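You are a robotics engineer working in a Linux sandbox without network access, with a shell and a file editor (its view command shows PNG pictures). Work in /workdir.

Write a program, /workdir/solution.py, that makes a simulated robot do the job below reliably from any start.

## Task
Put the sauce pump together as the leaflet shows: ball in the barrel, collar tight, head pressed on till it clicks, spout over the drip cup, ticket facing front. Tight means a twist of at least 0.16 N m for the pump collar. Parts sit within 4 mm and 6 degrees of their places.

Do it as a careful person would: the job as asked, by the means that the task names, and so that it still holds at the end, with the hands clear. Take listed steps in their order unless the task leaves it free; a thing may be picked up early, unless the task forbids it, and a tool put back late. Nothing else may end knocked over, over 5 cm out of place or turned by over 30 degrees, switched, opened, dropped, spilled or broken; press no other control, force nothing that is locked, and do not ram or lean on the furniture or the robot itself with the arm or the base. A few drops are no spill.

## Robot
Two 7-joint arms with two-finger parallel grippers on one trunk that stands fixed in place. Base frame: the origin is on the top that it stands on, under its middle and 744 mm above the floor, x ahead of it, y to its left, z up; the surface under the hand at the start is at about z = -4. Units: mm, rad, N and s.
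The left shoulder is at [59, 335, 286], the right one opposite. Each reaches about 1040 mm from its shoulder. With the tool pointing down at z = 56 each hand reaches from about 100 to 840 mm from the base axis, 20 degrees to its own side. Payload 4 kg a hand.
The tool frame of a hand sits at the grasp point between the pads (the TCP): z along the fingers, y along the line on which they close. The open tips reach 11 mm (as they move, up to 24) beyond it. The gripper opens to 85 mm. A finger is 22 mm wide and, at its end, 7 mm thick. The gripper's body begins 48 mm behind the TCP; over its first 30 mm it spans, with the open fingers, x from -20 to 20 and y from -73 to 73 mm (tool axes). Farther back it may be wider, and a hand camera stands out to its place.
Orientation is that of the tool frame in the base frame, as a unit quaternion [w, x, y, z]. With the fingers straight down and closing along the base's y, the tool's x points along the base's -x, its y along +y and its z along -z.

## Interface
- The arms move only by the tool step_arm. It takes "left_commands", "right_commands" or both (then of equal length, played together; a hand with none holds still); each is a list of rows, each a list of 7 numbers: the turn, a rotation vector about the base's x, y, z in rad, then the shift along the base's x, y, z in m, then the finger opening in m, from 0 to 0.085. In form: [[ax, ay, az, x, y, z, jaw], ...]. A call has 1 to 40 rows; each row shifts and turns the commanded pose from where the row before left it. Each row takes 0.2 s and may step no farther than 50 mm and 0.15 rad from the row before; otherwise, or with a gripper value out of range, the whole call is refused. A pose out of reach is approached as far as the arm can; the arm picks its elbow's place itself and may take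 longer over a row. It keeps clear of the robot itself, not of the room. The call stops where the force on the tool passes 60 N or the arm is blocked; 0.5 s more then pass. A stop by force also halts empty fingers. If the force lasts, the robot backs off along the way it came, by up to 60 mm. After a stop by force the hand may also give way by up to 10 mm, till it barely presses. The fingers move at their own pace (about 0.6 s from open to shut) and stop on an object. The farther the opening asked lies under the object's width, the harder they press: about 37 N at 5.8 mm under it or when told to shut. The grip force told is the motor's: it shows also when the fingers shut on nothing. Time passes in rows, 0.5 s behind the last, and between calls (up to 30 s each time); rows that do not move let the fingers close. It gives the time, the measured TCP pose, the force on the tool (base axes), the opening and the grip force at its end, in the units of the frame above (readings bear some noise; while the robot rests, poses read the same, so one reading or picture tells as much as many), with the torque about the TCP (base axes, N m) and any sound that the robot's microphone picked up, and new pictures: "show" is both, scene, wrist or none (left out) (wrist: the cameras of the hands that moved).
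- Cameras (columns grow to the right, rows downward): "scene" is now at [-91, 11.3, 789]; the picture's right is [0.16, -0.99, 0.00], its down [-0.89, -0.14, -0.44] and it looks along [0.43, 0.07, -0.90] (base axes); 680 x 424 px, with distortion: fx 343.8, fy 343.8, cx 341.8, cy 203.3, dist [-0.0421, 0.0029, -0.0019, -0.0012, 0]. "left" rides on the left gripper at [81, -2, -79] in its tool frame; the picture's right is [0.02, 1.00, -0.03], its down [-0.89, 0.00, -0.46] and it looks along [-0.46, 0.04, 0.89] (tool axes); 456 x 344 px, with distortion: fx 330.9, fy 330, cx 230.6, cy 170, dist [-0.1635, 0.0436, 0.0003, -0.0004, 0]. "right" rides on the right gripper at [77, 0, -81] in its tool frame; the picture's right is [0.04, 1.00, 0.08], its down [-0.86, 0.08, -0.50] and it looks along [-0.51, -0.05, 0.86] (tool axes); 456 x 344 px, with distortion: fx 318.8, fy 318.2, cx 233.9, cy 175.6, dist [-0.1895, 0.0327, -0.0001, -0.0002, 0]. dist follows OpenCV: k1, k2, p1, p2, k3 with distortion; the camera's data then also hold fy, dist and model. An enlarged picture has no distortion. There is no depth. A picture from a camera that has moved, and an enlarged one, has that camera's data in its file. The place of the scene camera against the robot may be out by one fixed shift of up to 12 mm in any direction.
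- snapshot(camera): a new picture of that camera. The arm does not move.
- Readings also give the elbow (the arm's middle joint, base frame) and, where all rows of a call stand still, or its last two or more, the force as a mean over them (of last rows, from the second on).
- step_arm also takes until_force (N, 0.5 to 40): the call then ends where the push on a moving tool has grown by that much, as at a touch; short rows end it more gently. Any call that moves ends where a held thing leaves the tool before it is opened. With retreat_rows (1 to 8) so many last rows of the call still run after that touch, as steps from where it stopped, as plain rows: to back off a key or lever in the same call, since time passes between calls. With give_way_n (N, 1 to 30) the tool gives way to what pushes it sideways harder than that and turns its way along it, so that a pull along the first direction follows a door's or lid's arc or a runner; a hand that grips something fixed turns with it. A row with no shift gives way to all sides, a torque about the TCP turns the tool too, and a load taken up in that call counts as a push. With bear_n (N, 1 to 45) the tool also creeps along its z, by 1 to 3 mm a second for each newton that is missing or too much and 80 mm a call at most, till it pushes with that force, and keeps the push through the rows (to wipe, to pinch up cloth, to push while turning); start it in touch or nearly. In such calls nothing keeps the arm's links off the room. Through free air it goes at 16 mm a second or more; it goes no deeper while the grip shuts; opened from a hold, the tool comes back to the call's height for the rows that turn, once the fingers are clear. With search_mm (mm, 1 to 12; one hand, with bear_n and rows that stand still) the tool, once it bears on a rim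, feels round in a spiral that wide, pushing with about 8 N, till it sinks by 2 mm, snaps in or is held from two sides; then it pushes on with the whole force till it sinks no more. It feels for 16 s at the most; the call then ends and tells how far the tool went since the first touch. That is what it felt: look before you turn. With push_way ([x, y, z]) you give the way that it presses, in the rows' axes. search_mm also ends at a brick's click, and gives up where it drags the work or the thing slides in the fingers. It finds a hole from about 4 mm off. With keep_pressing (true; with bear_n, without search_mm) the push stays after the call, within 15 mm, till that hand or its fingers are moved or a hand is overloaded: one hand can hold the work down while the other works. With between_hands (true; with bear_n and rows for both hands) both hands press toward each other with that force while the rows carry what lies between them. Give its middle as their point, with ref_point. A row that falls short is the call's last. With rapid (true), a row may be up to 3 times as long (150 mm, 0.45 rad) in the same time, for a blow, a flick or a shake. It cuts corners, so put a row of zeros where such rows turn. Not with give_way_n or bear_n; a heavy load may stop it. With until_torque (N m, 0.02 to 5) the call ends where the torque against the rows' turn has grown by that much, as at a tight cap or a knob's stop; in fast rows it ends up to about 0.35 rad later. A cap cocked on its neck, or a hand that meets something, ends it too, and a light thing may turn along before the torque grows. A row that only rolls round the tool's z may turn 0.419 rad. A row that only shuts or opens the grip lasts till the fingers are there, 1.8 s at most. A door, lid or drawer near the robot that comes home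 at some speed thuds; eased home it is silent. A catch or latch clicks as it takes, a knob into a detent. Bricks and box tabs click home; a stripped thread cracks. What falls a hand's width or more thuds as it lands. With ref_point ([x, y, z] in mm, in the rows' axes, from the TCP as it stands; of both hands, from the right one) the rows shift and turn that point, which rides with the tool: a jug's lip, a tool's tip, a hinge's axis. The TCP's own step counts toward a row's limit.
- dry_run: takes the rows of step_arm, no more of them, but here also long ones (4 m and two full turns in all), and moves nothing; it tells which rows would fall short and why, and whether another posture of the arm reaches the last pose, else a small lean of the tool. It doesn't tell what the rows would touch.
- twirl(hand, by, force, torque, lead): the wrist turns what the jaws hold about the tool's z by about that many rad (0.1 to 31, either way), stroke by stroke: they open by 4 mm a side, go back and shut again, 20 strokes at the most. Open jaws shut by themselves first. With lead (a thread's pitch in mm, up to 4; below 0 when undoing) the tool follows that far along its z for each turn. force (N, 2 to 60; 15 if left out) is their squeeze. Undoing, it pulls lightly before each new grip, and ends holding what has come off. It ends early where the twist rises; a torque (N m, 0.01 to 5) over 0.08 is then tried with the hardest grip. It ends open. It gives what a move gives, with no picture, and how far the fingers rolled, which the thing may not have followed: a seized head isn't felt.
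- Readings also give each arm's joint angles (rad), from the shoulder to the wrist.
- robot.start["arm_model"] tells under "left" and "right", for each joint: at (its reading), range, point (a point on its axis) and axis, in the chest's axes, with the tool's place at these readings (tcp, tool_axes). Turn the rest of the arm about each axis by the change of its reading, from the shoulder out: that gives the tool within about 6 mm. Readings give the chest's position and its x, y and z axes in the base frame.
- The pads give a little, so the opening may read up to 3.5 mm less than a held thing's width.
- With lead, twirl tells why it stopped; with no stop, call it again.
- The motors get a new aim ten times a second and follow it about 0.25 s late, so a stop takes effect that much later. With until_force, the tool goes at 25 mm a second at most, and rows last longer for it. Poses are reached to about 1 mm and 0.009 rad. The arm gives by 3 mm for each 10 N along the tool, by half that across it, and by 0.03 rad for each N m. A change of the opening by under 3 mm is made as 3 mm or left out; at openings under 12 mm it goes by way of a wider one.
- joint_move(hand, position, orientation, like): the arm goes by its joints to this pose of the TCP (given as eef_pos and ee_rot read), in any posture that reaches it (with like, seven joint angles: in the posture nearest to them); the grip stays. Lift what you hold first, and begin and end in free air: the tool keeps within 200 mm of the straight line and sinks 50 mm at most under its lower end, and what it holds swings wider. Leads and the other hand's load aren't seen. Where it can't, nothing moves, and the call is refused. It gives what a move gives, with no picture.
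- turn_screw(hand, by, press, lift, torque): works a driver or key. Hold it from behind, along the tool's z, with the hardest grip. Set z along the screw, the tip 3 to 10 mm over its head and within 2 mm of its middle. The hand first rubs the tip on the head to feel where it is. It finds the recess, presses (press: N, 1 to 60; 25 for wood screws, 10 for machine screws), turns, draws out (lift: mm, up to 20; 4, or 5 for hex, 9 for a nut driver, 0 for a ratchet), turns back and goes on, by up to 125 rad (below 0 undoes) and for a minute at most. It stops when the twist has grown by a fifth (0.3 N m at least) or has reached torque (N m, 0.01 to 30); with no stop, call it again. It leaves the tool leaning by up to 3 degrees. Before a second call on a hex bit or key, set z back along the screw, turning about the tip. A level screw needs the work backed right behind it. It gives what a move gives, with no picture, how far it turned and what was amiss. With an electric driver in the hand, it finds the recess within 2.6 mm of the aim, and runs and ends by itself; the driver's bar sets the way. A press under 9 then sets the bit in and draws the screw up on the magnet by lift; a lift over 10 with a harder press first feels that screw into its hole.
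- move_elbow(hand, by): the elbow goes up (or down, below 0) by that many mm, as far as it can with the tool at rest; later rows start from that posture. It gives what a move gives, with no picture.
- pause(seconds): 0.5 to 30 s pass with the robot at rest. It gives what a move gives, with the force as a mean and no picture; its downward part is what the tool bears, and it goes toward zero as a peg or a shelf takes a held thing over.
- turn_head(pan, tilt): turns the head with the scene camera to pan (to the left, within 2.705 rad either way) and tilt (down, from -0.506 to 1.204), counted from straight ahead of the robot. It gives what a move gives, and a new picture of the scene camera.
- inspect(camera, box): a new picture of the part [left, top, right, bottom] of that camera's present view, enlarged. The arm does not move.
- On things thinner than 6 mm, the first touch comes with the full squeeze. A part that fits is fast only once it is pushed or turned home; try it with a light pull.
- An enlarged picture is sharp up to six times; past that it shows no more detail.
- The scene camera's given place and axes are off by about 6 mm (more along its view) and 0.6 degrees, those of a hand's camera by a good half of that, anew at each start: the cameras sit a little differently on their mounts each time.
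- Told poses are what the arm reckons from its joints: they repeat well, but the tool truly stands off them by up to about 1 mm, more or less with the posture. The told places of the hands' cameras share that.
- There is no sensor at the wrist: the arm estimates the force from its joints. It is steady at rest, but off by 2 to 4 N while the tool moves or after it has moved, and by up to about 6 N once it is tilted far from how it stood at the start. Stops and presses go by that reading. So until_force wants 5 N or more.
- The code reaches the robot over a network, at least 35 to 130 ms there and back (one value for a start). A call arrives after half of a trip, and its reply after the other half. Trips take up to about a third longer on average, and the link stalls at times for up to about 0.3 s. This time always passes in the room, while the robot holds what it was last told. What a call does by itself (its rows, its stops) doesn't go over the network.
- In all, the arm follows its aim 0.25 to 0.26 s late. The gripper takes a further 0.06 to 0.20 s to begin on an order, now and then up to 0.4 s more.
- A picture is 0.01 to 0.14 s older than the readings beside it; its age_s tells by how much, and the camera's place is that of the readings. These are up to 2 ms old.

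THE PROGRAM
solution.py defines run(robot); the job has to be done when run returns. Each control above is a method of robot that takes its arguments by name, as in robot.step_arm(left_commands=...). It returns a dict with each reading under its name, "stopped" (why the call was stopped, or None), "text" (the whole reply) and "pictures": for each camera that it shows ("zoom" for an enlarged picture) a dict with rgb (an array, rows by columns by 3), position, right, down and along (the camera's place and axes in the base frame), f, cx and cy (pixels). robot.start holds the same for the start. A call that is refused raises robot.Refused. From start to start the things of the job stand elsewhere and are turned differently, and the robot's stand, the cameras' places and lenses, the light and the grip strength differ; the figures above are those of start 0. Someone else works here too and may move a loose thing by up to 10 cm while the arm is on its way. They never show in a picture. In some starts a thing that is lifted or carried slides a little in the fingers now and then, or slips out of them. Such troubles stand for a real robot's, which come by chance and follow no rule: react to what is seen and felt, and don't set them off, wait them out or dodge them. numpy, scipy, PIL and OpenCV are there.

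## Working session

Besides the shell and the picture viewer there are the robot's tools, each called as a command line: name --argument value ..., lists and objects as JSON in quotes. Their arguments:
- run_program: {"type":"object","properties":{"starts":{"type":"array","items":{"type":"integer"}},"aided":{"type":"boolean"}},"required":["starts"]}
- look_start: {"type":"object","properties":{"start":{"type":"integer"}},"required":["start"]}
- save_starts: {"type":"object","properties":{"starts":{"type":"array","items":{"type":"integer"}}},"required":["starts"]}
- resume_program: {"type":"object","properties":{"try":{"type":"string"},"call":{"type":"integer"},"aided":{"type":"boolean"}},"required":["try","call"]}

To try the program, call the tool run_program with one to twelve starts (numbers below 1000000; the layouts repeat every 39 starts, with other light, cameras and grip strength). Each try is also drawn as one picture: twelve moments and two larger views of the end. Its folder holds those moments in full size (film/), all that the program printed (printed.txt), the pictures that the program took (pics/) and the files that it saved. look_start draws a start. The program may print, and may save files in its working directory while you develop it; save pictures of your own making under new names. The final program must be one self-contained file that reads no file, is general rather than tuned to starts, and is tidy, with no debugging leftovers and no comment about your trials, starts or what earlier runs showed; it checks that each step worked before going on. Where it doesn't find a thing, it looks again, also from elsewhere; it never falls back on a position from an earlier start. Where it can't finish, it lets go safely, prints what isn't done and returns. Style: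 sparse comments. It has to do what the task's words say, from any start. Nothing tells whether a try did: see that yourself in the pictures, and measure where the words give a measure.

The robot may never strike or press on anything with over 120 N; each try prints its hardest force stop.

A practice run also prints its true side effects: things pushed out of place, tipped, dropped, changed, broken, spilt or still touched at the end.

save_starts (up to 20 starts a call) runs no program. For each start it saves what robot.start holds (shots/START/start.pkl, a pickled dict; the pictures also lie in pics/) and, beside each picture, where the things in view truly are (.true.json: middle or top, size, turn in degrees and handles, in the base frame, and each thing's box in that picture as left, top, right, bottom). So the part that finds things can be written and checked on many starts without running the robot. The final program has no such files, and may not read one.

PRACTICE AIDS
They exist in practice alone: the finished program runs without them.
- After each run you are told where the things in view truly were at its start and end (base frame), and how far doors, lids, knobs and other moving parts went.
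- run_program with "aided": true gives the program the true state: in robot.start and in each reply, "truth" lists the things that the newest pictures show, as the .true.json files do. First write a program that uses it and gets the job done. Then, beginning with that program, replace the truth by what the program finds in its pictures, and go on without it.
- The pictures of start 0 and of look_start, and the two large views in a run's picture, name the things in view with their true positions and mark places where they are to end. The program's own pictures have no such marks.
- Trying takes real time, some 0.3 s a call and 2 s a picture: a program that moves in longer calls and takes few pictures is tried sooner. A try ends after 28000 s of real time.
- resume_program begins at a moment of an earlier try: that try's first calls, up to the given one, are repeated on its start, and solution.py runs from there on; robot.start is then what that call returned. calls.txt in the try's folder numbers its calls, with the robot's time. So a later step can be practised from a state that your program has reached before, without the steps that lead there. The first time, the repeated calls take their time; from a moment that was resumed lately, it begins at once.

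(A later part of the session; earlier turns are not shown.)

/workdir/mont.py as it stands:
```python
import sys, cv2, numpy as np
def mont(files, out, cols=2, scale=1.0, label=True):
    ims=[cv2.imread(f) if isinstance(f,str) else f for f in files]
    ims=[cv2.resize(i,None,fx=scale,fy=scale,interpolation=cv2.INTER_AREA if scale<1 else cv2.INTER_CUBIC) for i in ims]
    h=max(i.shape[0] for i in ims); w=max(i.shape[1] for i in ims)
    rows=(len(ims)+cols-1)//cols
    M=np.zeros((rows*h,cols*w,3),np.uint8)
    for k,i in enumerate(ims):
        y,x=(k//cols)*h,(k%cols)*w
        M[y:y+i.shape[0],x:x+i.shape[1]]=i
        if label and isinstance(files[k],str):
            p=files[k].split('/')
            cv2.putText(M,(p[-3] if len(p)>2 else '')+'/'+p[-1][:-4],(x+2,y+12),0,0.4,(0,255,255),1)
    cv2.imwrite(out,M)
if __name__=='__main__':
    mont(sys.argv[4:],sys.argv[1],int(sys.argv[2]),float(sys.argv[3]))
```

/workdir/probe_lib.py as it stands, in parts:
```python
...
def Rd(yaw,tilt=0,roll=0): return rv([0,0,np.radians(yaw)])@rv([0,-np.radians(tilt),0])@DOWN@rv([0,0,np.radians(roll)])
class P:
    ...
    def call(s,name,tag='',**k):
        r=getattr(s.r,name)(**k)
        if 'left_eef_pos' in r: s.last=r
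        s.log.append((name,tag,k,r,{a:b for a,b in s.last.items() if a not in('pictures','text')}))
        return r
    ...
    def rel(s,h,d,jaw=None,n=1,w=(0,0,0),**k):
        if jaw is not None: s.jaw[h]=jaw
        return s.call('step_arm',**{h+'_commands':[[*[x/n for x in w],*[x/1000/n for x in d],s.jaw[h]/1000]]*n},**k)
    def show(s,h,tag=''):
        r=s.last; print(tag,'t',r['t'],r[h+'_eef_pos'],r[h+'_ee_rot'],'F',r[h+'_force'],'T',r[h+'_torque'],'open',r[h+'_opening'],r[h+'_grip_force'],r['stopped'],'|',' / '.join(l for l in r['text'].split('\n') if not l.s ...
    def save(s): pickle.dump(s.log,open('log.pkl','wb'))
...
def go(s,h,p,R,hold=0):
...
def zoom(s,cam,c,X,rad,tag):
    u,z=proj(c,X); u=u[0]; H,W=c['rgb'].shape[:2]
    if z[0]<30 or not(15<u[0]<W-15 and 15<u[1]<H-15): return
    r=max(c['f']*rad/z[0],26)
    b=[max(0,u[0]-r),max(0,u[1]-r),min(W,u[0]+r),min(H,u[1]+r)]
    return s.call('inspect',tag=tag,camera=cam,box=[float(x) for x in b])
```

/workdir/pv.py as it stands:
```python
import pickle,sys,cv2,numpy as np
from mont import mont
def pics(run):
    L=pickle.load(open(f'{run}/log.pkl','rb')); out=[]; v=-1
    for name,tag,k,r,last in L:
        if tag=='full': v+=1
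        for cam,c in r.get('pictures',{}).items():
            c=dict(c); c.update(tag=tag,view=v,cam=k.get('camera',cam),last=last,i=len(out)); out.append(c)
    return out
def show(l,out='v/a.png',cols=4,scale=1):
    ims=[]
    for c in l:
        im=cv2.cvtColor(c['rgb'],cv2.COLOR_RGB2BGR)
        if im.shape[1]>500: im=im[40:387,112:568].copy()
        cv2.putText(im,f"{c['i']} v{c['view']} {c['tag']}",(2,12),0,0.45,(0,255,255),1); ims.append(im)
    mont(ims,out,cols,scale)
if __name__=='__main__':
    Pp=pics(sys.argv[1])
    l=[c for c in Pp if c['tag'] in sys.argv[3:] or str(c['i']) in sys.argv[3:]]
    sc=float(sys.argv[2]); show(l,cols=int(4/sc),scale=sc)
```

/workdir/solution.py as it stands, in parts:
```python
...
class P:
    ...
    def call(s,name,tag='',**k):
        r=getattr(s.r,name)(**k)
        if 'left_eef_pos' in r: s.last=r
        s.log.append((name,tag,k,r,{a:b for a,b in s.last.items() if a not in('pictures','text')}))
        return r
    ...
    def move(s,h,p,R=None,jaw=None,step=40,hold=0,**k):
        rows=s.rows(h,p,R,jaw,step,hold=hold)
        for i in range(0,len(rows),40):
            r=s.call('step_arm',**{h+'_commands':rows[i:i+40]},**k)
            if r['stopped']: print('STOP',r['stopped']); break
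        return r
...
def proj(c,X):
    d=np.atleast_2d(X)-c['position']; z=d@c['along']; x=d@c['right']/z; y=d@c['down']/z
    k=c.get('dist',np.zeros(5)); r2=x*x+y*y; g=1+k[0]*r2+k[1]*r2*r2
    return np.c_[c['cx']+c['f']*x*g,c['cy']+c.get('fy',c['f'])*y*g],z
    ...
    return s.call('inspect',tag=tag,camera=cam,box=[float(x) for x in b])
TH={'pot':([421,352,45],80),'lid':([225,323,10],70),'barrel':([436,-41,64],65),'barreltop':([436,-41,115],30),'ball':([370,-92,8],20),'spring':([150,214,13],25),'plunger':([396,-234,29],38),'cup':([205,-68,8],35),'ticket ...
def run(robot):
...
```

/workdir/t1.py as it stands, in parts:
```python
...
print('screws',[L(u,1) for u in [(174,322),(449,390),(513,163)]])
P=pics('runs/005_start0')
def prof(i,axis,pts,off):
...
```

View /workdir/v/a.png

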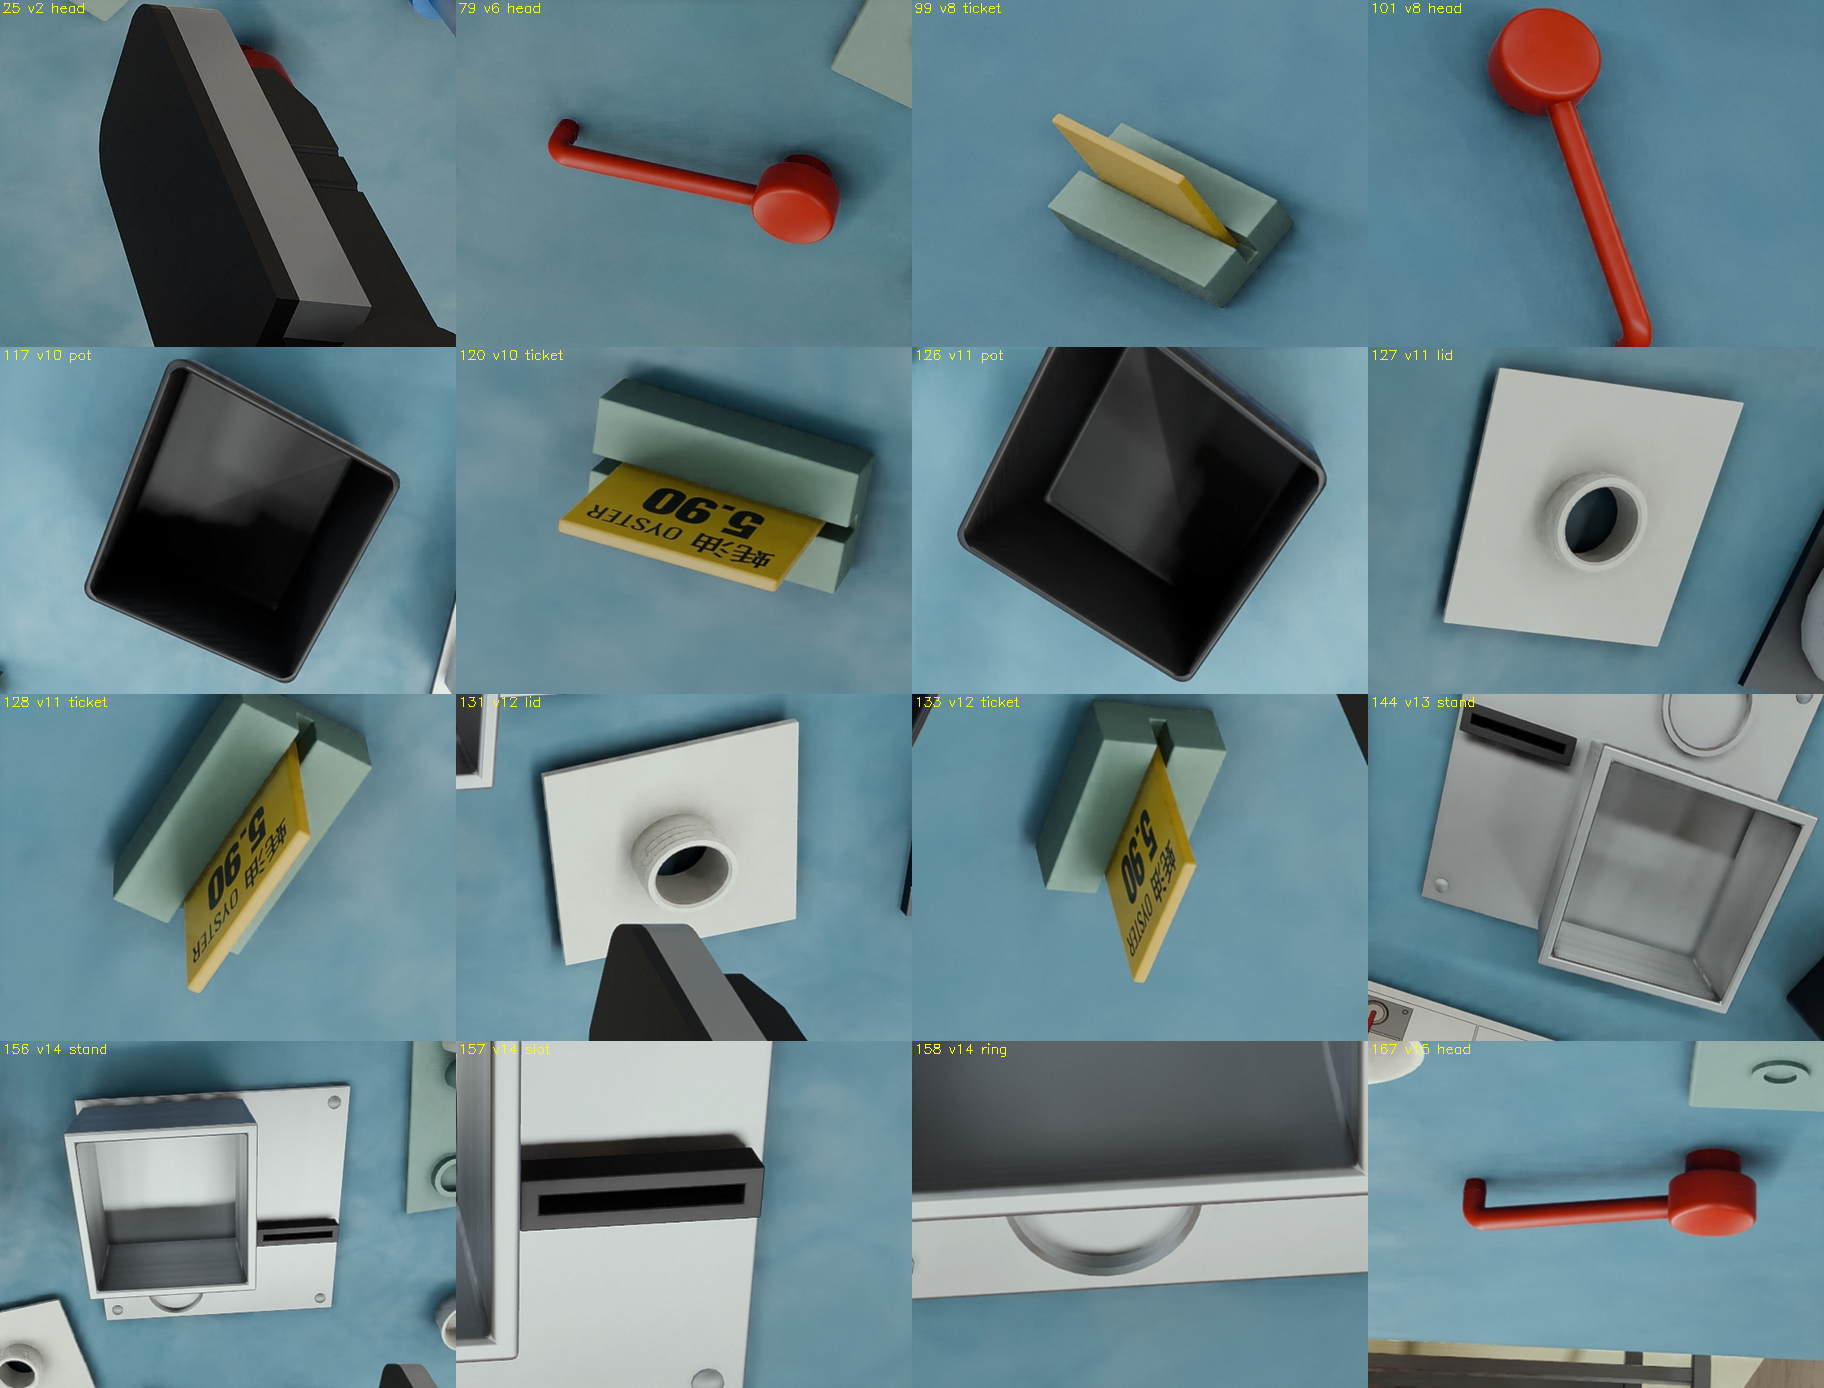

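```bash
mkdir -p /workdir/src; cd /workdir; cat > src/10_geometry.py <<'EOF'
"""Assembles the sauce pump with two arms.

Parts are found by fitting solid models to enlarged camera pictures, moved along
collision-checked paths, and measured again in the hand and in their seats.
Lengths are in mm, angles in rad, poses are 4 x 4 matrices in the base frame.
"""
import itertools

import cv2
import numpy as np
from scipy.spatial.transform import Rotation

PI = np.pi
EX, EY, EZ = np.eye(3)
DOWN = np.diag([-1.0, 1.0, -1.0])


# ---------------------------------------------------------------- geometry

def norm(v):
    return np.sqrt(np.sum(np.square(v), axis=-1))


def unit(v):
    return v / np.maximum(norm(v), 1e-12)[..., None]


def wrap(angle, period=2 * PI):
    return (angle + period / 2) % period - period / 2


def heading(v):
    return np.arctan2(v[1], v[0])


def level(angle):
    return np.array([np.cos(angle), np.sin(angle), 0.0])


def turn(rotvec):
    return cv2.Rodrigues(np.asarray(rotvec, float))[0]


def rotvec_of(R):
    return Rotation.from_matrix(R).as_rotvec()


def swing(a, b):
    """The shortest rotation vector that takes direction a to direction b."""
    axis = np.cross(a, b)
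    return unit(axis) * np.arctan2(norm(axis), np.dot(a, b))


def pose(p=(0, 0, 0), R=None):
    T = np.eye(4)
    T[:3, 3] = p
    if R is not None:
        T[:3, :3] = R
    return T


def upright(p, yaw=0.0):
    return pose(p, turn(EZ * yaw))


def shifted(T, by):
    return pose(T[:3, 3] + by, T[:3, :3])


def inverse(T):
    return pose(-T[:3, :3].T @ T[:3, 3], T[:3, :3].T)


def apply(T, points):
    return np.asarray(points) @ T[:3, :3].T + T[:3, 3]


def circle(count):
    a = np.arange(count) * 2 * PI / count
    return np.c_[np.cos(a), np.sin(a), np.zeros(count)]


def slab(origin, ways, low, high):
    """Where rays enter and leave the range from low to high."""
    ways = np.where(np.abs(ways) < 1e-9, 1e-9, ways)
    a, b = (low - origin) / ways, (high - origin) / ways
    return np.minimum(a, b), np.maximum(a, b)


def first_hit(outer, inner=None):
    enter, leave = outer
    if inner is not None:
        in_hollow = (inner[0] <= enter + 1e-6) & (inner[1] > enter)
        enter = np.where(in_hollow, inner[1], enter)
    return np.where((enter < leave - 1e-6) & (enter > 0), enter, np.inf)


class Round:
    """A cylinder or cone about z, with an optional bore. Radii may be (foot, top) pairs."""

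    def __init__(self, paint, z, radius, bore=0.0, at=None, rims=(0, 1), sides=True):
        self.paint, self.z, self.rims, self.sides = paint, np.array(z, float), rims, sides
        self.radius, self.bore = np.ones(2) * radius, np.ones(2) * bore
        self.at = np.eye(4) if at is None else at

    def edges(self, eye):
        ring = circle(int(np.clip(self.radius.max() // 4 * 8 + 12, 20, 56)))
        points, ways = [], []
        for end in self.rims:
            for radius in (self.radius[end], self.bore[end]):
                if radius > 0:
                    points.append(ring * radius + EZ * self.z[end])
                    ways.append(np.cross(EZ, ring))
        if self.sides:
            slope = np.diff(self.radius)[0] / np.ptp(self.z)
            reach = (self.radius[0] + slope * (eye[2] - self.z[0])) / max(norm(eye[:2]), 1e-6)
            count = int(np.clip(np.ptp(self.z) // 2, 3, 20))
            share = (np.arange(count)[:, None] + 0.5) / count
            for side in (-1, 1) if abs(reach) < 1 else ():
                out = level(heading(eye) + side * np.arccos(reach))
                foot, top = (out * r + EZ * z for r, z in zip(self.radius, self.z))
                points.append(foot + share * (top - foot))
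                ways.append(np.tile(unit(top - foot), (count, 1)))
        return points, ways

    def _span(self, origin, ways, radius):
        enter, leave = slab(origin[2], ways[:, 2], *self.z)
        slope = (radius[1] - radius[0]) / np.ptp(self.z)
        here, growth = radius[0] + slope * (origin[2] - self.z[0]), slope * ways[:, 2]
        a = ways[:, 0] ** 2 + ways[:, 1] ** 2 - growth ** 2
        a = np.where(np.abs(a) < 1e-12, 1e-12, a)
        b = ways[:, :2] @ origin[:2] - here * growth
        square = b * b - a * (origin[:2] @ origin[:2] - here * here)
        root = np.sqrt(np.maximum(square, 0))
        near = np.where((a < 0) & (growth < 0), -np.inf, (-b - root) / a)
        far = np.where((a < 0) & (growth > 0), np.inf, (-b + root) / a)
        return np.maximum(enter, near), np.minimum(leave, far)

    def hit(self, origin, ways):
        inner = self._span(origin, ways, self.bore) if self.bore.any() else None
        return first_hit(self._span(origin, ways, self.radius), inner)

    def distance(self, points):
        r, z = norm(points[:, :2]), points[:, 2]
        across = r - np.interp(z, self.z, self.radius)
        if self.bore.any():
            across = np.maximum(across, np.interp(z, self.z, self.bore) - r)
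        along = np.maximum(self.z[0] - z, z - self.z[1])
        outside = np.hypot(np.maximum(across, 0), np.maximum(along, 0))
        return outside + np.minimum(np.maximum(across, along), 0)

    def skin(self, gap):
        ring = circle(max(8, int(2 * PI * self.radius.max() / gap)))
        heights = np.linspace(*self.z, int(np.ptp(self.z) / gap) + 2)
        return np.vstack([ring * np.interp(z, self.z, self.radius) + EZ * z for z in heights])


class Block:
    """A box, optionally hollow along z. A corner radius hides its upright edges."""

    def __init__(self, paint, x, y, z, wall=None, corner=0.0, rims=(0, 1)):
        self.paint, self.corner, self.rims, self.at = paint, corner, rims, np.eye(4)
        self.low, self.high = np.sort(np.array([x, y, z], float)).T
        self.wall = None if wall is None else np.append(np.ones(2) * wall, 0)

    def edges(self, eye):
        points, ways = [], []
        boxes = [(self.low, self.high)]
        if self.wall is not None:
            boxes.append((self.low + self.wall, self.high - self.wall))
        for index, box in enumerate(boxes if self.rims else ()):
            for axis in range(2 if self.corner or index else 3):
                start, stop = box[0][axis] + self.corner, box[1][axis] - self.corner
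                count = int(np.clip((stop - start) // 2, 2, 20))
                run = start + (np.arange(count) + 0.5) / count * (stop - start)
                choices = [(0, 1), (0, 1), self.rims]
                choices[axis] = (0,)
                for ends in itertools.product(*choices):
                    line = np.tile([box[e][k] for k, e in enumerate(ends)], (count, 1))
                    line[:, axis] = run
                    points.append(line)
                    ways.append(np.tile(np.eye(3)[axis], (count, 1)))
        return points, ways

    def hit(self, origin, ways):
        def span(inset):
            enter, leave = slab(origin, ways, self.low + inset, self.high - inset)
            return enter.max(1), leave.min(1)
        return first_hit(span(0), None if self.wall is None else span(self.wall))

    def distance(self, points):
        gaps = np.maximum(self.low - points, points - self.high)
        result = norm(np.maximum(gaps, 0)) + np.minimum(gaps.max(1), 0)
        if self.wall is not None:
            result = np.maximum(result, -(gaps + self.wall)[:, :2].max(1))
        return result

    def skin(self, gap):
        runs = [np.linspace(a, b, int((b - a) / gap) + 2) for a, b in zip(self.low, self.high)]
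        grid = np.stack(np.meshgrid(*runs), -1).reshape(-1, 3)
        on_face = (grid == self.low) | (grid == self.high)
        return grid[on_face[:, :3 if self.wall is None else 2].any(1)]


class Sphere:
    def __init__(self, paint, radius, at=None):
        self.paint, self.radius = paint, radius
        self.at = np.eye(4) if at is None else at

    def edges(self, eye):
        way, share = unit(eye), self.radius / norm(eye)
        ring = circle(36) @ turn(swing(EZ, way)).T
        return [self.radius * (way * share + ring * np.sqrt(1 - share ** 2))], [np.cross(way, ring)]

    def hit(self, origin, ways):
        b = ways @ origin
        root = np.sqrt(np.maximum(b * b - origin @ origin + self.radius ** 2, 0))
        return first_hit((-b - root, -b + root))

    def distance(self, points):
        return norm(points) - self.radius

    def skin(self, gap):
        ring = circle(max(8, int(2 * PI * self.radius / gap) // 4 * 4)) * self.radius
        return np.vstack([np.roll(ring, k, axis=1) for k in range(3)])


class Body:
    """A named set of solids with a pose and a size factor."""

    def __init__(self, name, solids, at=None, scale=1.0, hull=None):
        self.name, self.solids, self.scale = name, solids, scale
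        self.at = np.eye(4) if at is None else at
        self.hull = np.vstack([apply(s.at, s.skin(1e3)) for s in solids]) if hull is None else hull

    def moved(self, at):
        return Body(self.name, self.solids, at, self.scale, self.hull)

    @property
    def origin(self):
        return self.at[:3, 3]

    @property
    def axis(self):
        return self.at[:3, 2]

    @property
    def yaw(self):
        return heading(self.at[:3, 0])

    @property
    def corners(self):
        return self.point(self.hull)

    @property
    def middle(self):
        return self.point((self.hull.min(0) + self.hull.max(0)) / 2)

    @property
    def reach(self):
        return norm(self.corners - self.middle).max()

    def point(self, local):
        return apply(self.at, np.multiply(local, self.scale))

    def _local(self, solid, points):
        return apply(inverse(solid.at), apply(inverse(self.at), points) / self.scale)

    def edges(self, eye):
        points, ways = [], []
        for solid in self.solids:
            p, w = solid.edges(self._local(solid, eye))
            if p:
                points.append(self.point(apply(solid.at, np.vstack(p))))
                ways.append(np.vstack(w) @ (self.at @ solid.at)[:3, :3].T)
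        return np.vstack(points), np.vstack(ways)

    def hits(self, eye, ways):
        """Ray lengths to each solid, one row a solid."""
        return self.scale * np.array([s.hit(self._local(s, eye), ways @ (self.at @ s.at)[:3, :3])
                                      for s in self.solids])

    def distance(self, points):
        return self.scale * np.min([s.distance(self._local(s, points)) for s in self.solids], 0)

    def skin(self, gap):
        return self.point(np.vstack([apply(s.at, s.skin(gap)) for s in self.solids]))


def ray_lengths(bodies, eye, ways):
    lengths = np.full(len(ways), np.inf)
    for body in bodies:
        near = norm(np.cross(body.middle - eye, ways)) < 1.1 * body.reach
        if near.any():
            lengths[near] = np.minimum(lengths[near], body.hits(eye, ways[near]).min(0))
    return lengths


def in_sight(points, eye, bodies, slack=1.0):
    return ray_lengths(bodies, eye, unit(points - eye)) > norm(points - eye) - slack


EOF
cat > src/30_vision.py <<'EOF'
# ---------------------------------------------------------------- pictures and model fitting

class Lens:
    """One of the robot's cameras, with the correction found for its told pose."""

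    def __init__(self, name, data):
        self.name, self.data, self.fix = name, data, np.eye(4)
        self.size = np.array(data["rgb"].shape[1::-1])

    def pixels(self, at, points):
        """Pixels of points in the plain, distorted picture taken from the pose at."""
        local = apply(inverse(at), points)
        flat = local[:, :2] / np.maximum(local[:, 2:], 1.0)
        flat *= np.minimum(1, 1.4 / np.maximum(norm(flat), 1e-6))[:, None]
        data, square = self.data, np.sum(flat ** 2, 1, keepdims=True)
        k1, k2 = data.get("dist", (0, 0))[:2]
        bent = flat * (1 + k1 * square + k2 * square ** 2)
        return bent * (data["f"], data.get("fy", data["f"])) + (data["cx"], data["cy"])

    def covers(self, at, points, border=4):
        pixels = self.pixels(at, points)
        return np.all((pixels > border) & (pixels < self.size - border), 1)


def told_pose(data):
    axes = np.column_stack([data["right"], data["down"], data["along"]])
    return pose(data["position"], Rotation.from_matrix(axes).as_matrix())


def sample(image, pixels):
    flat = pixels.reshape(len(pixels), -1, 2).astype(np.float32)
    values = cv2.remap(image, flat, None, cv2.INTER_LINEAR, borderMode=cv2.BORDER_REPLICATE)
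    return values.reshape(pixels.shape[:-1] + image.shape[2:])


def edge_field(image, blur, floor=2.0):
    """Edge direction as a doubled-angle vector whose length tends to 1 on clear edges."""
    smooth = cv2.GaussianBlur(image, (0, 0), 0.8)
    gx, gy = (cv2.Sobel(smooth, cv2.CV_32F, dx, 1 - dx, scale=1 / 8) for dx in (1, 0))
    mean = np.full((1, 3), 1 / 3, np.float32)
    xx, xy, yy = (cv2.GaussianBlur(cv2.transform(g, mean), (0, 0), blur)
                  for g in (gx * gx, gx * gy, gy * gy))
    return np.dstack([xx - yy, 2 * xy]) / (xx + yy + floor ** 2 / max(blur, 1))[..., None]


def doubled(normals):
    return np.c_[normals[:, 0] ** 2 - normals[:, 1] ** 2, 2 * normals[:, 0] * normals[:, 1]]


class Picture:
    """An enlarged, distortion-free picture and the bodies known to be in the way."""

    def __init__(self, data, lens, screens=()):
        self.image = data["rgb"].astype(np.float32)
        self.size = np.array(self.image.shape[1::-1])
        self.f, self.centre = data["f"], np.array([data["cx"], data["cy"]]) - 0.5
        self.told, self.lens, self.screens = told_pose(data), lens, list(screens)
        self._fields = {}

    @property
    def at(self):
        return self.told @ self.lens.fix

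    @property
    def eye(self):
        return self.at[:3, 3]

    def project(self, points):
        local = apply(inverse(self.at), points)
        return local[..., :2] / np.maximum(local[..., 2:], 1.0) * self.f + self.centre

    def rays(self, pixels):
        flat = (np.asarray(pixels) - self.centre) / self.f
        return unit(np.concatenate([flat, np.ones_like(flat[..., :1])], -1)) @ self.at[:3, :3].T

    def on_level(self, pixels, z):
        ways = self.rays(pixels)
        return self.eye + ways * (z - self.eye[2]) / np.minimum(ways[..., 2:], -0.05)

    def inside(self, pixels, border=3):
        return np.all((pixels > border) & (pixels < self.size - 1 - border), -1)

    def density(self, point):
        """Pixels per mm at a point."""
        return self.f / max(apply(inverse(self.at), point)[2], 1.0)

    def field(self, blur):
        blur = 2 ** (round(2 * np.log2(max(blur, 0.7))) / 2)
        if blur not in self._fields:
            self._fields[blur] = edge_field(self.image, blur)
        return self._fields[blur]

    def others(self, body):
        return [b for b in self.screens if b.name != body.name]

    def outline(self, body):
        """Visible edge points of a body, with their pixels and normals in the picture."""
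        points, ways = body.edges(self.eye)
        pixels = self.project(points)
        along = self.project(points + 0.1 * ways) - pixels
        keep = self.inside(pixels) & (norm(along) > 0.02 * self.density(body.middle))
        keep[keep] = in_sight(points[keep], self.eye, [body] + self.others(body))
        return points[keep], pixels[keep], unit(along[keep])[:, ::-1] * (1, -1)

    def best_shift(self, body, span, blur):
        """The picture shift within span mm that lays the outline best on edges, and its score."""
        _, pixels, normals = self.outline(body)
        if len(pixels) < 12:
            return np.zeros(2), 0.0
        density = self.density(body.middle)
        step = max(blur * density, 1.0)
        run = np.arange(-int(span * density / step), int(span * density / step) + 1) * step
        shifts = np.stack(np.meshgrid(run, run), -1).reshape(-1, 2)
        found = sample(self.field(0.7 * step), pixels[:, None] + shifts)
        scores = np.einsum("psk,pk->s", found, doubled(normals)) / len(pixels)
        return shifts[scores.argmax()], scores.max()

    def edge_offsets(self, pixels, normals, width):
        """Distance along each normal to the likeliest edge within about width pixels."""
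        half = int(np.ceil(2 * width)) + 4
        run = np.arange(-half, half + 1)
        along = normals[:, ::-1] * (1, -1)
        spots = (pixels[:, None, None] + run[:, None, None] * normals[:, None, None]
                 + np.array([-2.0, -1, 0, 1, 2])[:, None] * along[:, None, None])
        profile = sample(self.image, spots).mean(2)
        slope = 2 * (profile[:, 3:-1] - profile[:, 1:-3]) + profile[:, 4:] - profile[:, :-4]
        slope = norm(slope) / (8 * np.sqrt(3))
        before, peak, after, run = slope[:, :-2], slope[:, 1:-1], slope[:, 2:], run[3:-3]
        strength = peak ** 2 / (peak ** 2 + 2.5 ** 2)
        merit = strength * peak ** 0.3 * np.exp(-0.5 * (run / width) ** 2)
        merit *= (peak >= before) & (peak > after)
        best = np.arange(len(pixels)), merit.argmax(1)
        curve = np.maximum(2 * peak[best] - before[best] - after[best], 1e-6)
        offsets = run[best[1]] + np.clip(0.5 * (after[best] - before[best]) / curve, -0.5, 0.5)
        return offsets, strength[best] * (merit[best] > 0)

    def leverage(self, points, pixels, normals):
        """Pixels moved along the normals for each mm that the points move."""
        depth = apply(inverse(self.at), points)[:, 2:]
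        sideways = np.sum((pixels - self.centre) * normals, 1, keepdims=True)
        return np.c_[self.f * normals, -sideways] / depth @ self.at[:3, :3].T


EOF
cat > build.py <<'EOF'
import glob,sys
def text(extra=()):
    return ''.join(open(f).read() for f in sorted(glob.glob('/workdir/src/[0-9]*.py')))+''.join('\n'+open(f).read() for f in extra)
if __name__=='__main__':
    open('/workdir/solution.py','w').write(text(sys.argv[1:]))
EOF
cat > dev.py <<'EOF'
import sys; sys.path.insert(0,'/workdir')
import glob as _g
for _f in sorted(_g.glob('/workdir/src/[0-9]*.py')): exec(compile(open(_f).read(),_f,'exec'))
import pickle,time,json,os,glob
from mont import mont
np.set_printoptions(precision=2,suppress=True,linewidth=170)
def overlay(pic,bodies,text='',k=1,col=(0,255,0)):
    im=cv2.cvtColor(np.clip(pic.image,0,255).astype(np.uint8),cv2.COLOR_RGB2BGR)
    im=cv2.resize(im,None,fx=k,fy=k,interpolation=cv2.INTER_CUBIC if k>=1 else cv2.INTER_AREA)
    for b in bodies:
        _,px,n=pic.outline(b)
        for p,q in zip((px+0.5)*k-0.5,n):
            t=np.array([q[1],-q[0]])*1.2
            cv2.line(im,tuple(np.round((p-t)*16).astype(int).tolist()),tuple(np.round((p+t)*16).astype(int).tolist()),col,1,cv2.LINE_8,4)
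    cv2.putText(im,text,(2,12),0,0.45,(0,0,0),3);cv2.putText(im,text,(2,12),0,0.45,(0,255,255),1)
    return im
EOF
cat > ba.py <<'EOF'
from dev import *
import pv
def sq(h): return (-h,h)
MK={
'stand':(dict(x0=-119.7,x1=62.4,y0=-129.7,y1=63,pt=4,wo=55.7,ww=5,wh=79,rx=-89.8,ro=26,ri=22.5,rh=10,sx=-45,sy=-95,shx=6.2,shy=32.2,swx=3.7,swy=4,sh=17),
  lambda d:[Block('steel',(d['x0'],d['x1']),(d['y0'],d['y1']),(0,d['pt'])),Block('steel',sq(d['wo']),sq(d['wo']),(d['pt'],d['wh']),wall=d['ww'],rims=(1,)),Round('steel',(d['pt'],d['rh']),d['ro'],d['ri'],at=pose((d['rx'],0,0))),Block('black',(d['sx']-d['shx'],d['sx']+d['shx']),(d['sy']-d['shy'],d['sy']+d['shy']),(d['pt'],d['sh']),wall=(d['swx'],d['swy']))],[361.7,162.2,-4],-5.7),
'lid':(dict(h=53,z0=7,z1=10,ro=19.3,ri=15,top=28),lambda d:[Block('white',sq(d['h']),sq(d['h']),(d['z0'],d['z1'])),Round('white',(d['z1'],d['top']),d['ro'],d['ri'],rims=(1,))],[225,323,-4],-176),
'pot':(dict(h=49,top=99,w=3),lambda d:[Block('black',sq(d['h']),sq(d['h']),(0,d['top']),wall=d['w'],corner=6)],[421,352,-4],-25),
'barrel':(dict(rt=5,z1=46,rb=14.3,z2=53,rf=18.4,z3=112,z4=115,rb2=14.4,ri=11.7,top=126),lambda d:[Round('white',(0,d['z1']),d['rt'],rims=(0,)),Round('white',(d['z1'],d['z2']),(d['rt'],d['rb']),rims=()),Round('white',(d['z2'],d['z3']),d['rb'],rims=(0,)),Round('white',(d['z3'],d['z4']),d['rf']),Round('white',(d['z4'],d['top']),d['rb2'],d['ri'],rims=(1,))],[436,-41,1],0),
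'plunger':(dict(rp=11,z1=12,rs=5.9,z2=56,rn=4.4,z3=64.5,rt=3,top=66),lambda d:[Round('blue',(0,d['z1']),d['rp']),Round('steel',(d['z1'],d['z2']),d['rs']),Round('steel',(d['z2'],d['z3']),d['rn'],rims=(1,)),Round('steel',(d['z3'],d['top']),(d['rn'],d['rt']),rims=(1,),sides=False)],[396,-234,-4],0),
'collar':(dict(r=25,ri=6.8,top=30),lambda d:[Round('black',(0,d['top']),d['r'],d['ri'])],[106,84,-4],0),
'cup':(dict(r0=20,r1=20.9,z1=11,r2=25,ri=22.3,top=25),lambda d:[Round('white',(0,d['z1']),(d['r0'],d['r1']),rims=(0,)),Round('white',(d['z1'],d['top']),(d['r1'],d['r2']),(d['r1']-2.7,d['ri']),rims=(1,))],[205,-68,-4],0),
'ticket':(dict(a=2,b=26,top=43.3),lambda d:[Block('yellow',sq(d['a']),sq(d['b']),(0,d['top']))],[314,524,1],-19),
'rest':(dict(a=19,b=33,g=2.5,top=15,z=5),lambda d:[Block('green',(d['g'],d['a']),sq(d['b']),(0,d['top'])),Block('green',(-d['a'],-d['g']),sq(d['b']),(0,d['top'])),Block('green',sq(d['g']),sq(d['b']),(0,5),rims=())],[314,524,-4],-19),
'board':(dict(a=66,t=5),lambda d:[Block('green',sq(d['a']),sq(d['a']),(0,d['t']))],[376,-82,-4],0),
'ball':(dict(r=6.5),lambda d:[Sphere('steel',d['r'],pose((0,0,d['r'])))],[370,-92,1],0),
'head':(dict(rb=10.5,z1=9,r=16,top=25.5,rs=4.4,zs=17,L=92,sl=0.02),lambda d:[Round('red',(0,d['z1']),d['rb'],rims=(0,)),Round('red',(d['z1'],d['top']),d['r']),Round('red',(16,84),d['rs'],at=pose((0,0,d['zs']),turn(EY*(-PI/2-d['sl']))),rims=()),Round('red',(0,12),d['rs'],at=pose((-d['L'],0,0)),rims=())],[284+40.5*np.cos(np.radians(19)),-221+40.5*np.sin(np.radians(19)),-4],19),
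}
TAG={'stand':['stand'],'slot':['stand'],'ring':['stand'],'lid':['lid'],'pot':['pot'],'barrel':['barrel'],'barreltop':['barrel'],'plunger':['plunger'],'collar':['collar'],'cup':['cup'],'ticket':['ticket','rest'],'board':['board'],'ball':['ball'],'head':['head']}
raw=pv.pics('runs/005_start0')
lens={c['cam']:Lens(c['cam'],c) for c in raw if c['tag']=='full'}
FING=[Block('black',(-13,13),(s*41,s*54),(-30,13)) for s in(1,-1)]+[Block('black',(-21,21),(s*22,s*75),(-80,-24)) for s in(1,-1)]
def toolpose(last,h):
    q=last[h+'_ee_rot']; return pose(last[h+'_eef_pos'],Rotation.from_quat([*q[1:],q[0]]).as_matrix())
PS=[]
for c in raw:
    if c['tag'] in TAG:
        p=Picture(c,lens[c['cam']]); p.tag=c['tag']; p.view=c['view']; p.i=c['i']; p.told0=p.told.copy()
        p.fing=[Body('f',FING,toolpose(c['last'],c['cam']))] if c['cam']!='scene' else []; PS.append(p)
X={'table':-4.0}; PR={'table':3}
for n,(d,f,p,y) in MK.items():
    for k,v in d.items(): X[n,k]=float(v); PR[n,k]=2 if k!='sl' else 0.05
    X[n,'X'],X[n,'Y'],X[n,'yaw']=p[0],p[1],y; PR[n,'X']=PR[n,'Y']=5;PR[n,'yaw']=2
for c in lens:
    for k in range(6): X[c,k]=0.; PR[c,k]=(3 if k<3 else 5)*(3 if c=='scene' else 1)
for v in range(17):
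    for k in range(6): X[v,k]=0.; PR[v,k]=0.1 if k<3 else 0.2
X0=dict(X); keys=list(X); ix={k:i for i,k in enumerate(keys)}
def body(n,X):
    d,f,p,y=MK[n]; z=X['table']+(X['board','t'] if n in('barrel','ball') else 5 if n=='ticket' else 0)
    return Body(n,f({k:X[n,k] for k in d}),upright([X[n,'X'],X[n,'Y'],z],np.radians(X[n,'yaw'])))
def six(a): return pose([X[a,k] for k in range(3)],turn([X[a,k]/1000 for k in range(3,6)]))
from scipy.spatial import cKDTree
for it,(span,wmm) in enumerate([(9,1.0),(4,1.0),(2,0.8),(0,0.7),(0,0.5),(0,0.4),(0,0.3),(0,0.3),(0,0.3)]):
    B={n:body(n,X) for n in MK}; PB={}
    for n in MK:
        PB[n]={}
        for k in [k for k in keys if isinstance(k,tuple) and k[0]==n]+['table']+([('board','t')] if n in('barrel','ball') else []):
            Y=dict(X);Y[k]+=1e-5; PB[n][k]=body(n,Y)
    rows=[];res=[];ws=[];who=[]
    for p in PS:
        p.screens=list(B.values())+p.fing
        for n in TAG[p.tag]:
            b=B[n]; pts,px,nr=p.outline(b)
            if len(pts)<15: continue
            sh,sc=p.best_shift(b,span,0.6)
            if sc<0.35: continue
            den=p.density(b.middle); off,w=p.edge_offsets(px+sh,nr,max(1,wmm*den)); off=off+nr@sh
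            g=p.leverage(pts,px,nr); J=np.zeros((len(pts),len(keys)))
            allp=b.edges(p.eye)[0]; idx=cKDTree(allp).query(pts)[1]
            for k,bb in PB[n].items():
                e=bb.edges(p.eye)[0]
                if len(e)==len(allp): J[:,ix[k]]=np.sum(g*(e[idx]-pts),1)/1e-5
            Jc=-np.c_[g@p.at[:3,:3],np.cross(pts-p.eye,g)@p.at[:3,:3]/1000]
            for k in range(6): J[:,ix[p.lens.name,k]]=Jc[:,k]; J[:,ix[p.view,k]]=Jc[:,k]
            sg=np.hypot(0.5,(0.3 if n in('pot','head','stand') else 0.15)*den)
            rows.append(J/sg);res.append(off/sg);ws.append(w);who+=[n]*len(w)
    J=np.vstack(rows);r=np.concatenate(res);w0=np.concatenate(ws); dx=np.zeros(len(keys))
    pr=np.array([1/PR[k]**2 for k in keys])*(3); dv=np.array([X0[k]-X[k] for k in keys])
    for c in ((20,10,5,3,2,1.5) if span else (2,1.5,1)):
        w=w0/(1+((r-J@dx)/c)**2); dx=np.linalg.solve(J.T@(J*w[:,None])+np.diag(pr),J.T@(w*r)+pr*dv)
    for k in keys: X[k]+=dx[ix[k]]
    for c in lens: lens[c].fix=six(c)
    for p in PS: p.told=p.told0@six(p.view)
    print(it,len(r),np.median(abs(r-J@dx)))
who=np.array(who)
print('table',X['table'])
for n in MK: print(n,'%.2f'%np.median(abs(r-J@dx)[who==n]),' '.join(f'{k[1]}={X[k]:.2f}' for k in keys if k[0]==n))
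for c in list(lens)+list(range(17)): print(c,np.array([X[c,k] for k in range(6)]))
pickle.dump(X,open('ba0.pkl','wb'))
B={n:body(n,X) for n in MK}
sel=[int(a) for a in sys.argv[1:]]
mont([overlay(p,[B[n] for n in TAG[p.tag]],str(p.i),1.3) for p in PS if p.i in sel],'v/a.png',3)
EOF
time python3 ba.py 144 156 70 160 63 64 167 117 58
```

```text
0 27243 0.7748181688216675
1 27225 0.5962835825844338
2 27234 0.5577952944902472
3 27185 0.5169688354085775
4 27273 0.49569725657433183
5 27310 0.48621995432745857
6 27315 0.4795556963656069
7 27318 0.47774792434406715
8 27316 0.47655490556290453
table -3.339508105138186
stand 0.51 x0=-124.26 x1=61.51 y0=-133.45 y1=62.22 pt=4.40 wo=57.02 ww=5.41 wh=78.39 rx=-92.93 ro=24.98 ri=22.51 rh=9.58 sx=-47.54 sy=-97.96 shx=7.27 shy=31.98 swx=4.54 swy=4.96 sh=18.08 X=369.23 Y=166.05 yaw=-5.84
lid 0.54 h=52.81 z0=5.53 z1=8.64 ro=18.68 ri=15.28 top=27.00 X=224.78 Y=322.86 yaw=-175.61
pot 0.71 h=48.72 top=98.04 w=2.04 X=420.29 Y=351.64 yaw=-24.70
barrel 0.47 rt=5.70 z1=47.81 rb=14.66 z2=55.53 rf=18.40 z3=112.13 z4=114.98 rb2=14.65 ri=11.67 top=127.11 X=435.66 Y=-41.24 yaw=-0.00
plunger 0.23 rp=11.06 z1=12.34 rs=5.62 z2=55.37 rn=4.17 z3=64.01 rt=3.09 top=65.30 X=395.91 Y=-233.76 yaw=0.00
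collar 1.20 r=24.79 ri=6.53 top=29.65 X=105.63 Y=84.59 yaw=-0.00
cup 0.45 r0=20.62 r1=21.81 z1=9.26 r2=25.51 ri=22.81 top=24.09 X=204.20 Y=-67.89 yaw=0.00
ticket 0.21 a=1.72 b=25.58 top=43.25 X=313.26 Y=523.56 yaw=-18.54
rest 0.21 a=18.73 b=32.87 g=2.66 top=14.37 z=5.00 X=313.25 Y=523.54 yaw=-18.60
board 0.41 a=65.65 t=4.09 X=375.53 Y=-82.12 yaw=-0.18
ball 1.17 r=6.28 X=369.30 Y=-91.59 yaw=0.00
head 0.23 rb=10.68 z1=9.54 r=15.74 top=23.12 rs=4.14 zs=16.76 L=92.36 sl=0.02 X=321.74 Y=-207.73 yaw=19.45
right [ 0.32  0.5  -8.64 -1.6   3.19 -0.74]
scene [ -6.07  -4.63 -10.8   -0.01   6.29   0.87]
left [-2.53  0.34 -2.98 -4.61 -0.83 -3.69]
0 [-0.17  0.04  0.02 -0.07 -0.25 -0.08]
1 [ 0.09 -0.11 -0.2   0.03 -0.01 -0.19]
2 [0.02 0.06 0.14 0.06 0.02 0.08]
3 [-0.04 -0.03  0.19  0.29 -0.08  0.33]
4 [-0.11 -0.05 -0.03  0.13 -0.17  0.11]
5 [ 0.17 -0.01 -0.01 -0.25  0.35  0.19]
6 [ 0.06  0.03 -0.05 -0.1   0.12 -0.31]
7 [-0.02  0.06 -0.07 -0.08  0.03 -0.13]
8 [-0. -0. -0. -0.  0.  0.]
9 [-0.11 -0.04 -0.06 -0.07 -0.13 -0.03]
10 [ 0.02  0.06  0.05 -0.1  -0.01  0.15]
11 [-0.07 -0.01  0.04 -0.03 -0.11  0.03]
12 [-0.06 -0.11 -0.08  0.13 -0.04  0.14]
13 [-0.05  0.01 -0.1  -0.01 -0.13  0.15]
14 [ 0.03  0.07  0.12 -0.17  0.04 -0.37]
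15 [ 0.2   0.02 -0.08  0.2   0.29 -0.06]
16 [ 0.06 -0.    0.11  0.04  0.09 -0.02]
real	0m19.722s
user	0m21.220s
sys	0m1.025s
```

View /workdir/v/a.png

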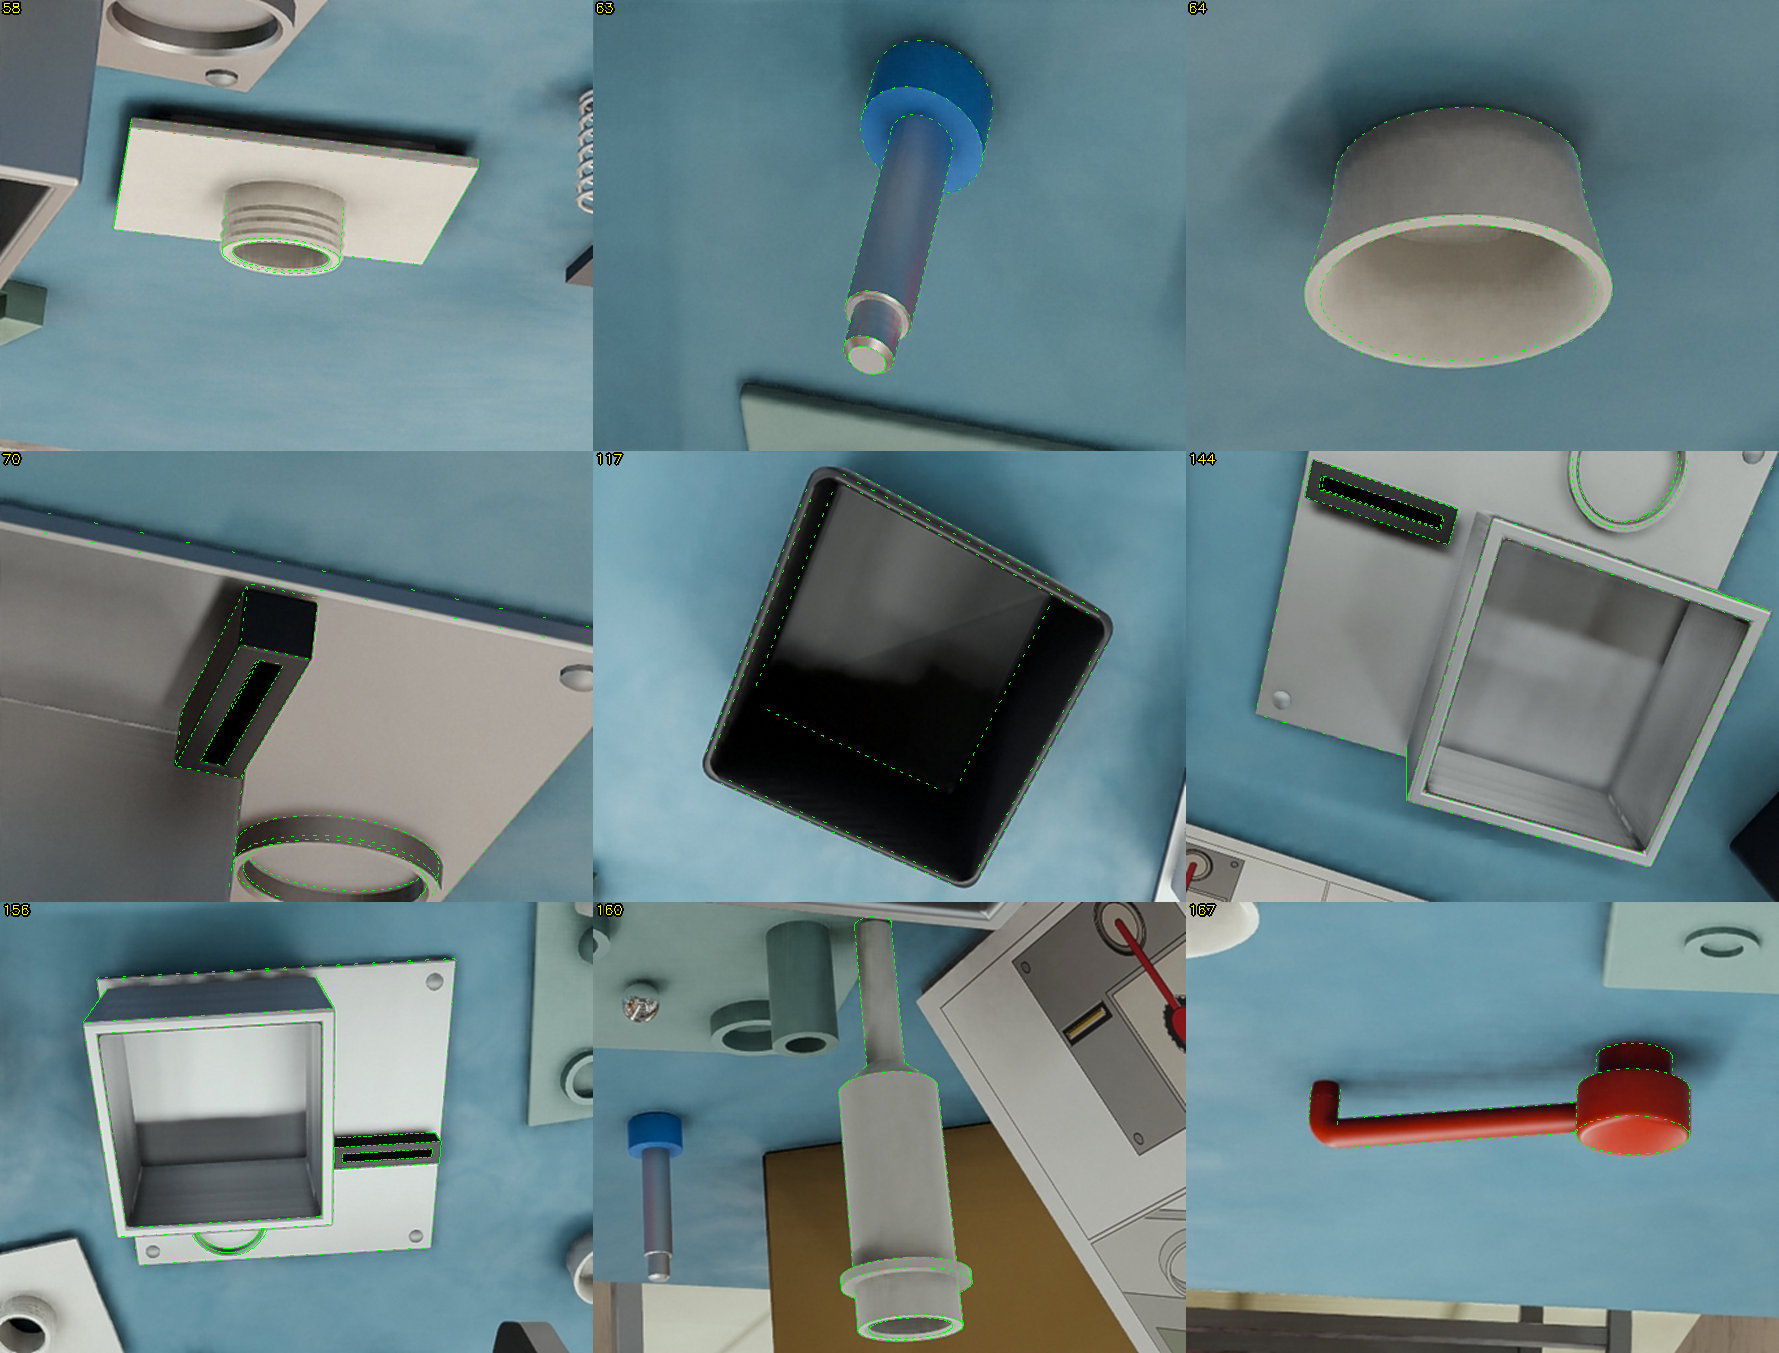

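```bash
cd /workdir; cat probe_lib.py > solution.py; cat >> solution.py <<'EOF'
def run(robot):
    p=P(robot)
    go(p,'right',[330,-80,260],Rd(-90),1)
    go(p,'left',[330,230,480],Rd(-90,30),1)
    for j in (85,60,40,20,0):
        p.rel('right',[0,0,0],jaw=j,n=2); p.show('right')
        c=p.call('snapshot',tag='full',camera='left')['pictures']['left']
        zoom(p,'left',c,[330,-80,290],75,'grip')
    go(p,'right',[330,-80,260],Rd(180),1)
    c=p.call('snapshot',tag='full',camera='left')['pictures']['left']
    zoom(p,'left',c,[350,-80,330],100,'grip')
    go(p,'left',[330,270,300],Rd(-90,62),1)
    c=p.call('snapshot',tag='full',camera='left')['pictures']['left']
    zoom(p,'left',c,[350,-80,350],120,'grip')
    go(p,'right',[330,-80,260],Rd(-90),1)
    for j in (0,40,85):
        p.rel('right',[0,0,0],jaw=j,n=2); p.show('right')
        c=p.call('snapshot',tag='full',camera='left')['pictures']['left']
        zoom(p,'left',c,[330,-80,330],100,'grip')
    go(p,'right',[330,-400,330],Rd(180),1)
    go(p,'left',[300,220,250],Rd(-140,35),1)
    c=p.call('snapshot',tag='full',camera='left')['pictures']['left']
    zoom(p,'left',c,[0,0,80],110,'mast')
    go(p,'left',[400,450,330],Rd(180),1)
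    go(p,'right',[230,-100,250],Rd(130,15),1)
    c=p.call('snapshot',tag='full',camera='right')['pictures']['right']
    zoom(p,'right',c,[0,0,80],110,'mast')
    go(p,'right',[330,-400,330],Rd(180),1)
    for h in ('left','right'):
        for j in (85,60,40,20):
            p.rel(h,[0,0,0],jaw=j,n=2); p.show(h)
            c=p.call('snapshot',tag='full',camera=h)['pictures'][h]
            P0,R0=p.pose(h)
            for s in (1,-1): zoom(p,h,c,P0+R0@np.array([3,s*(j/2+3),-2]),22,'finger')
    p.save()
EOF
```

```text
(no output)
```

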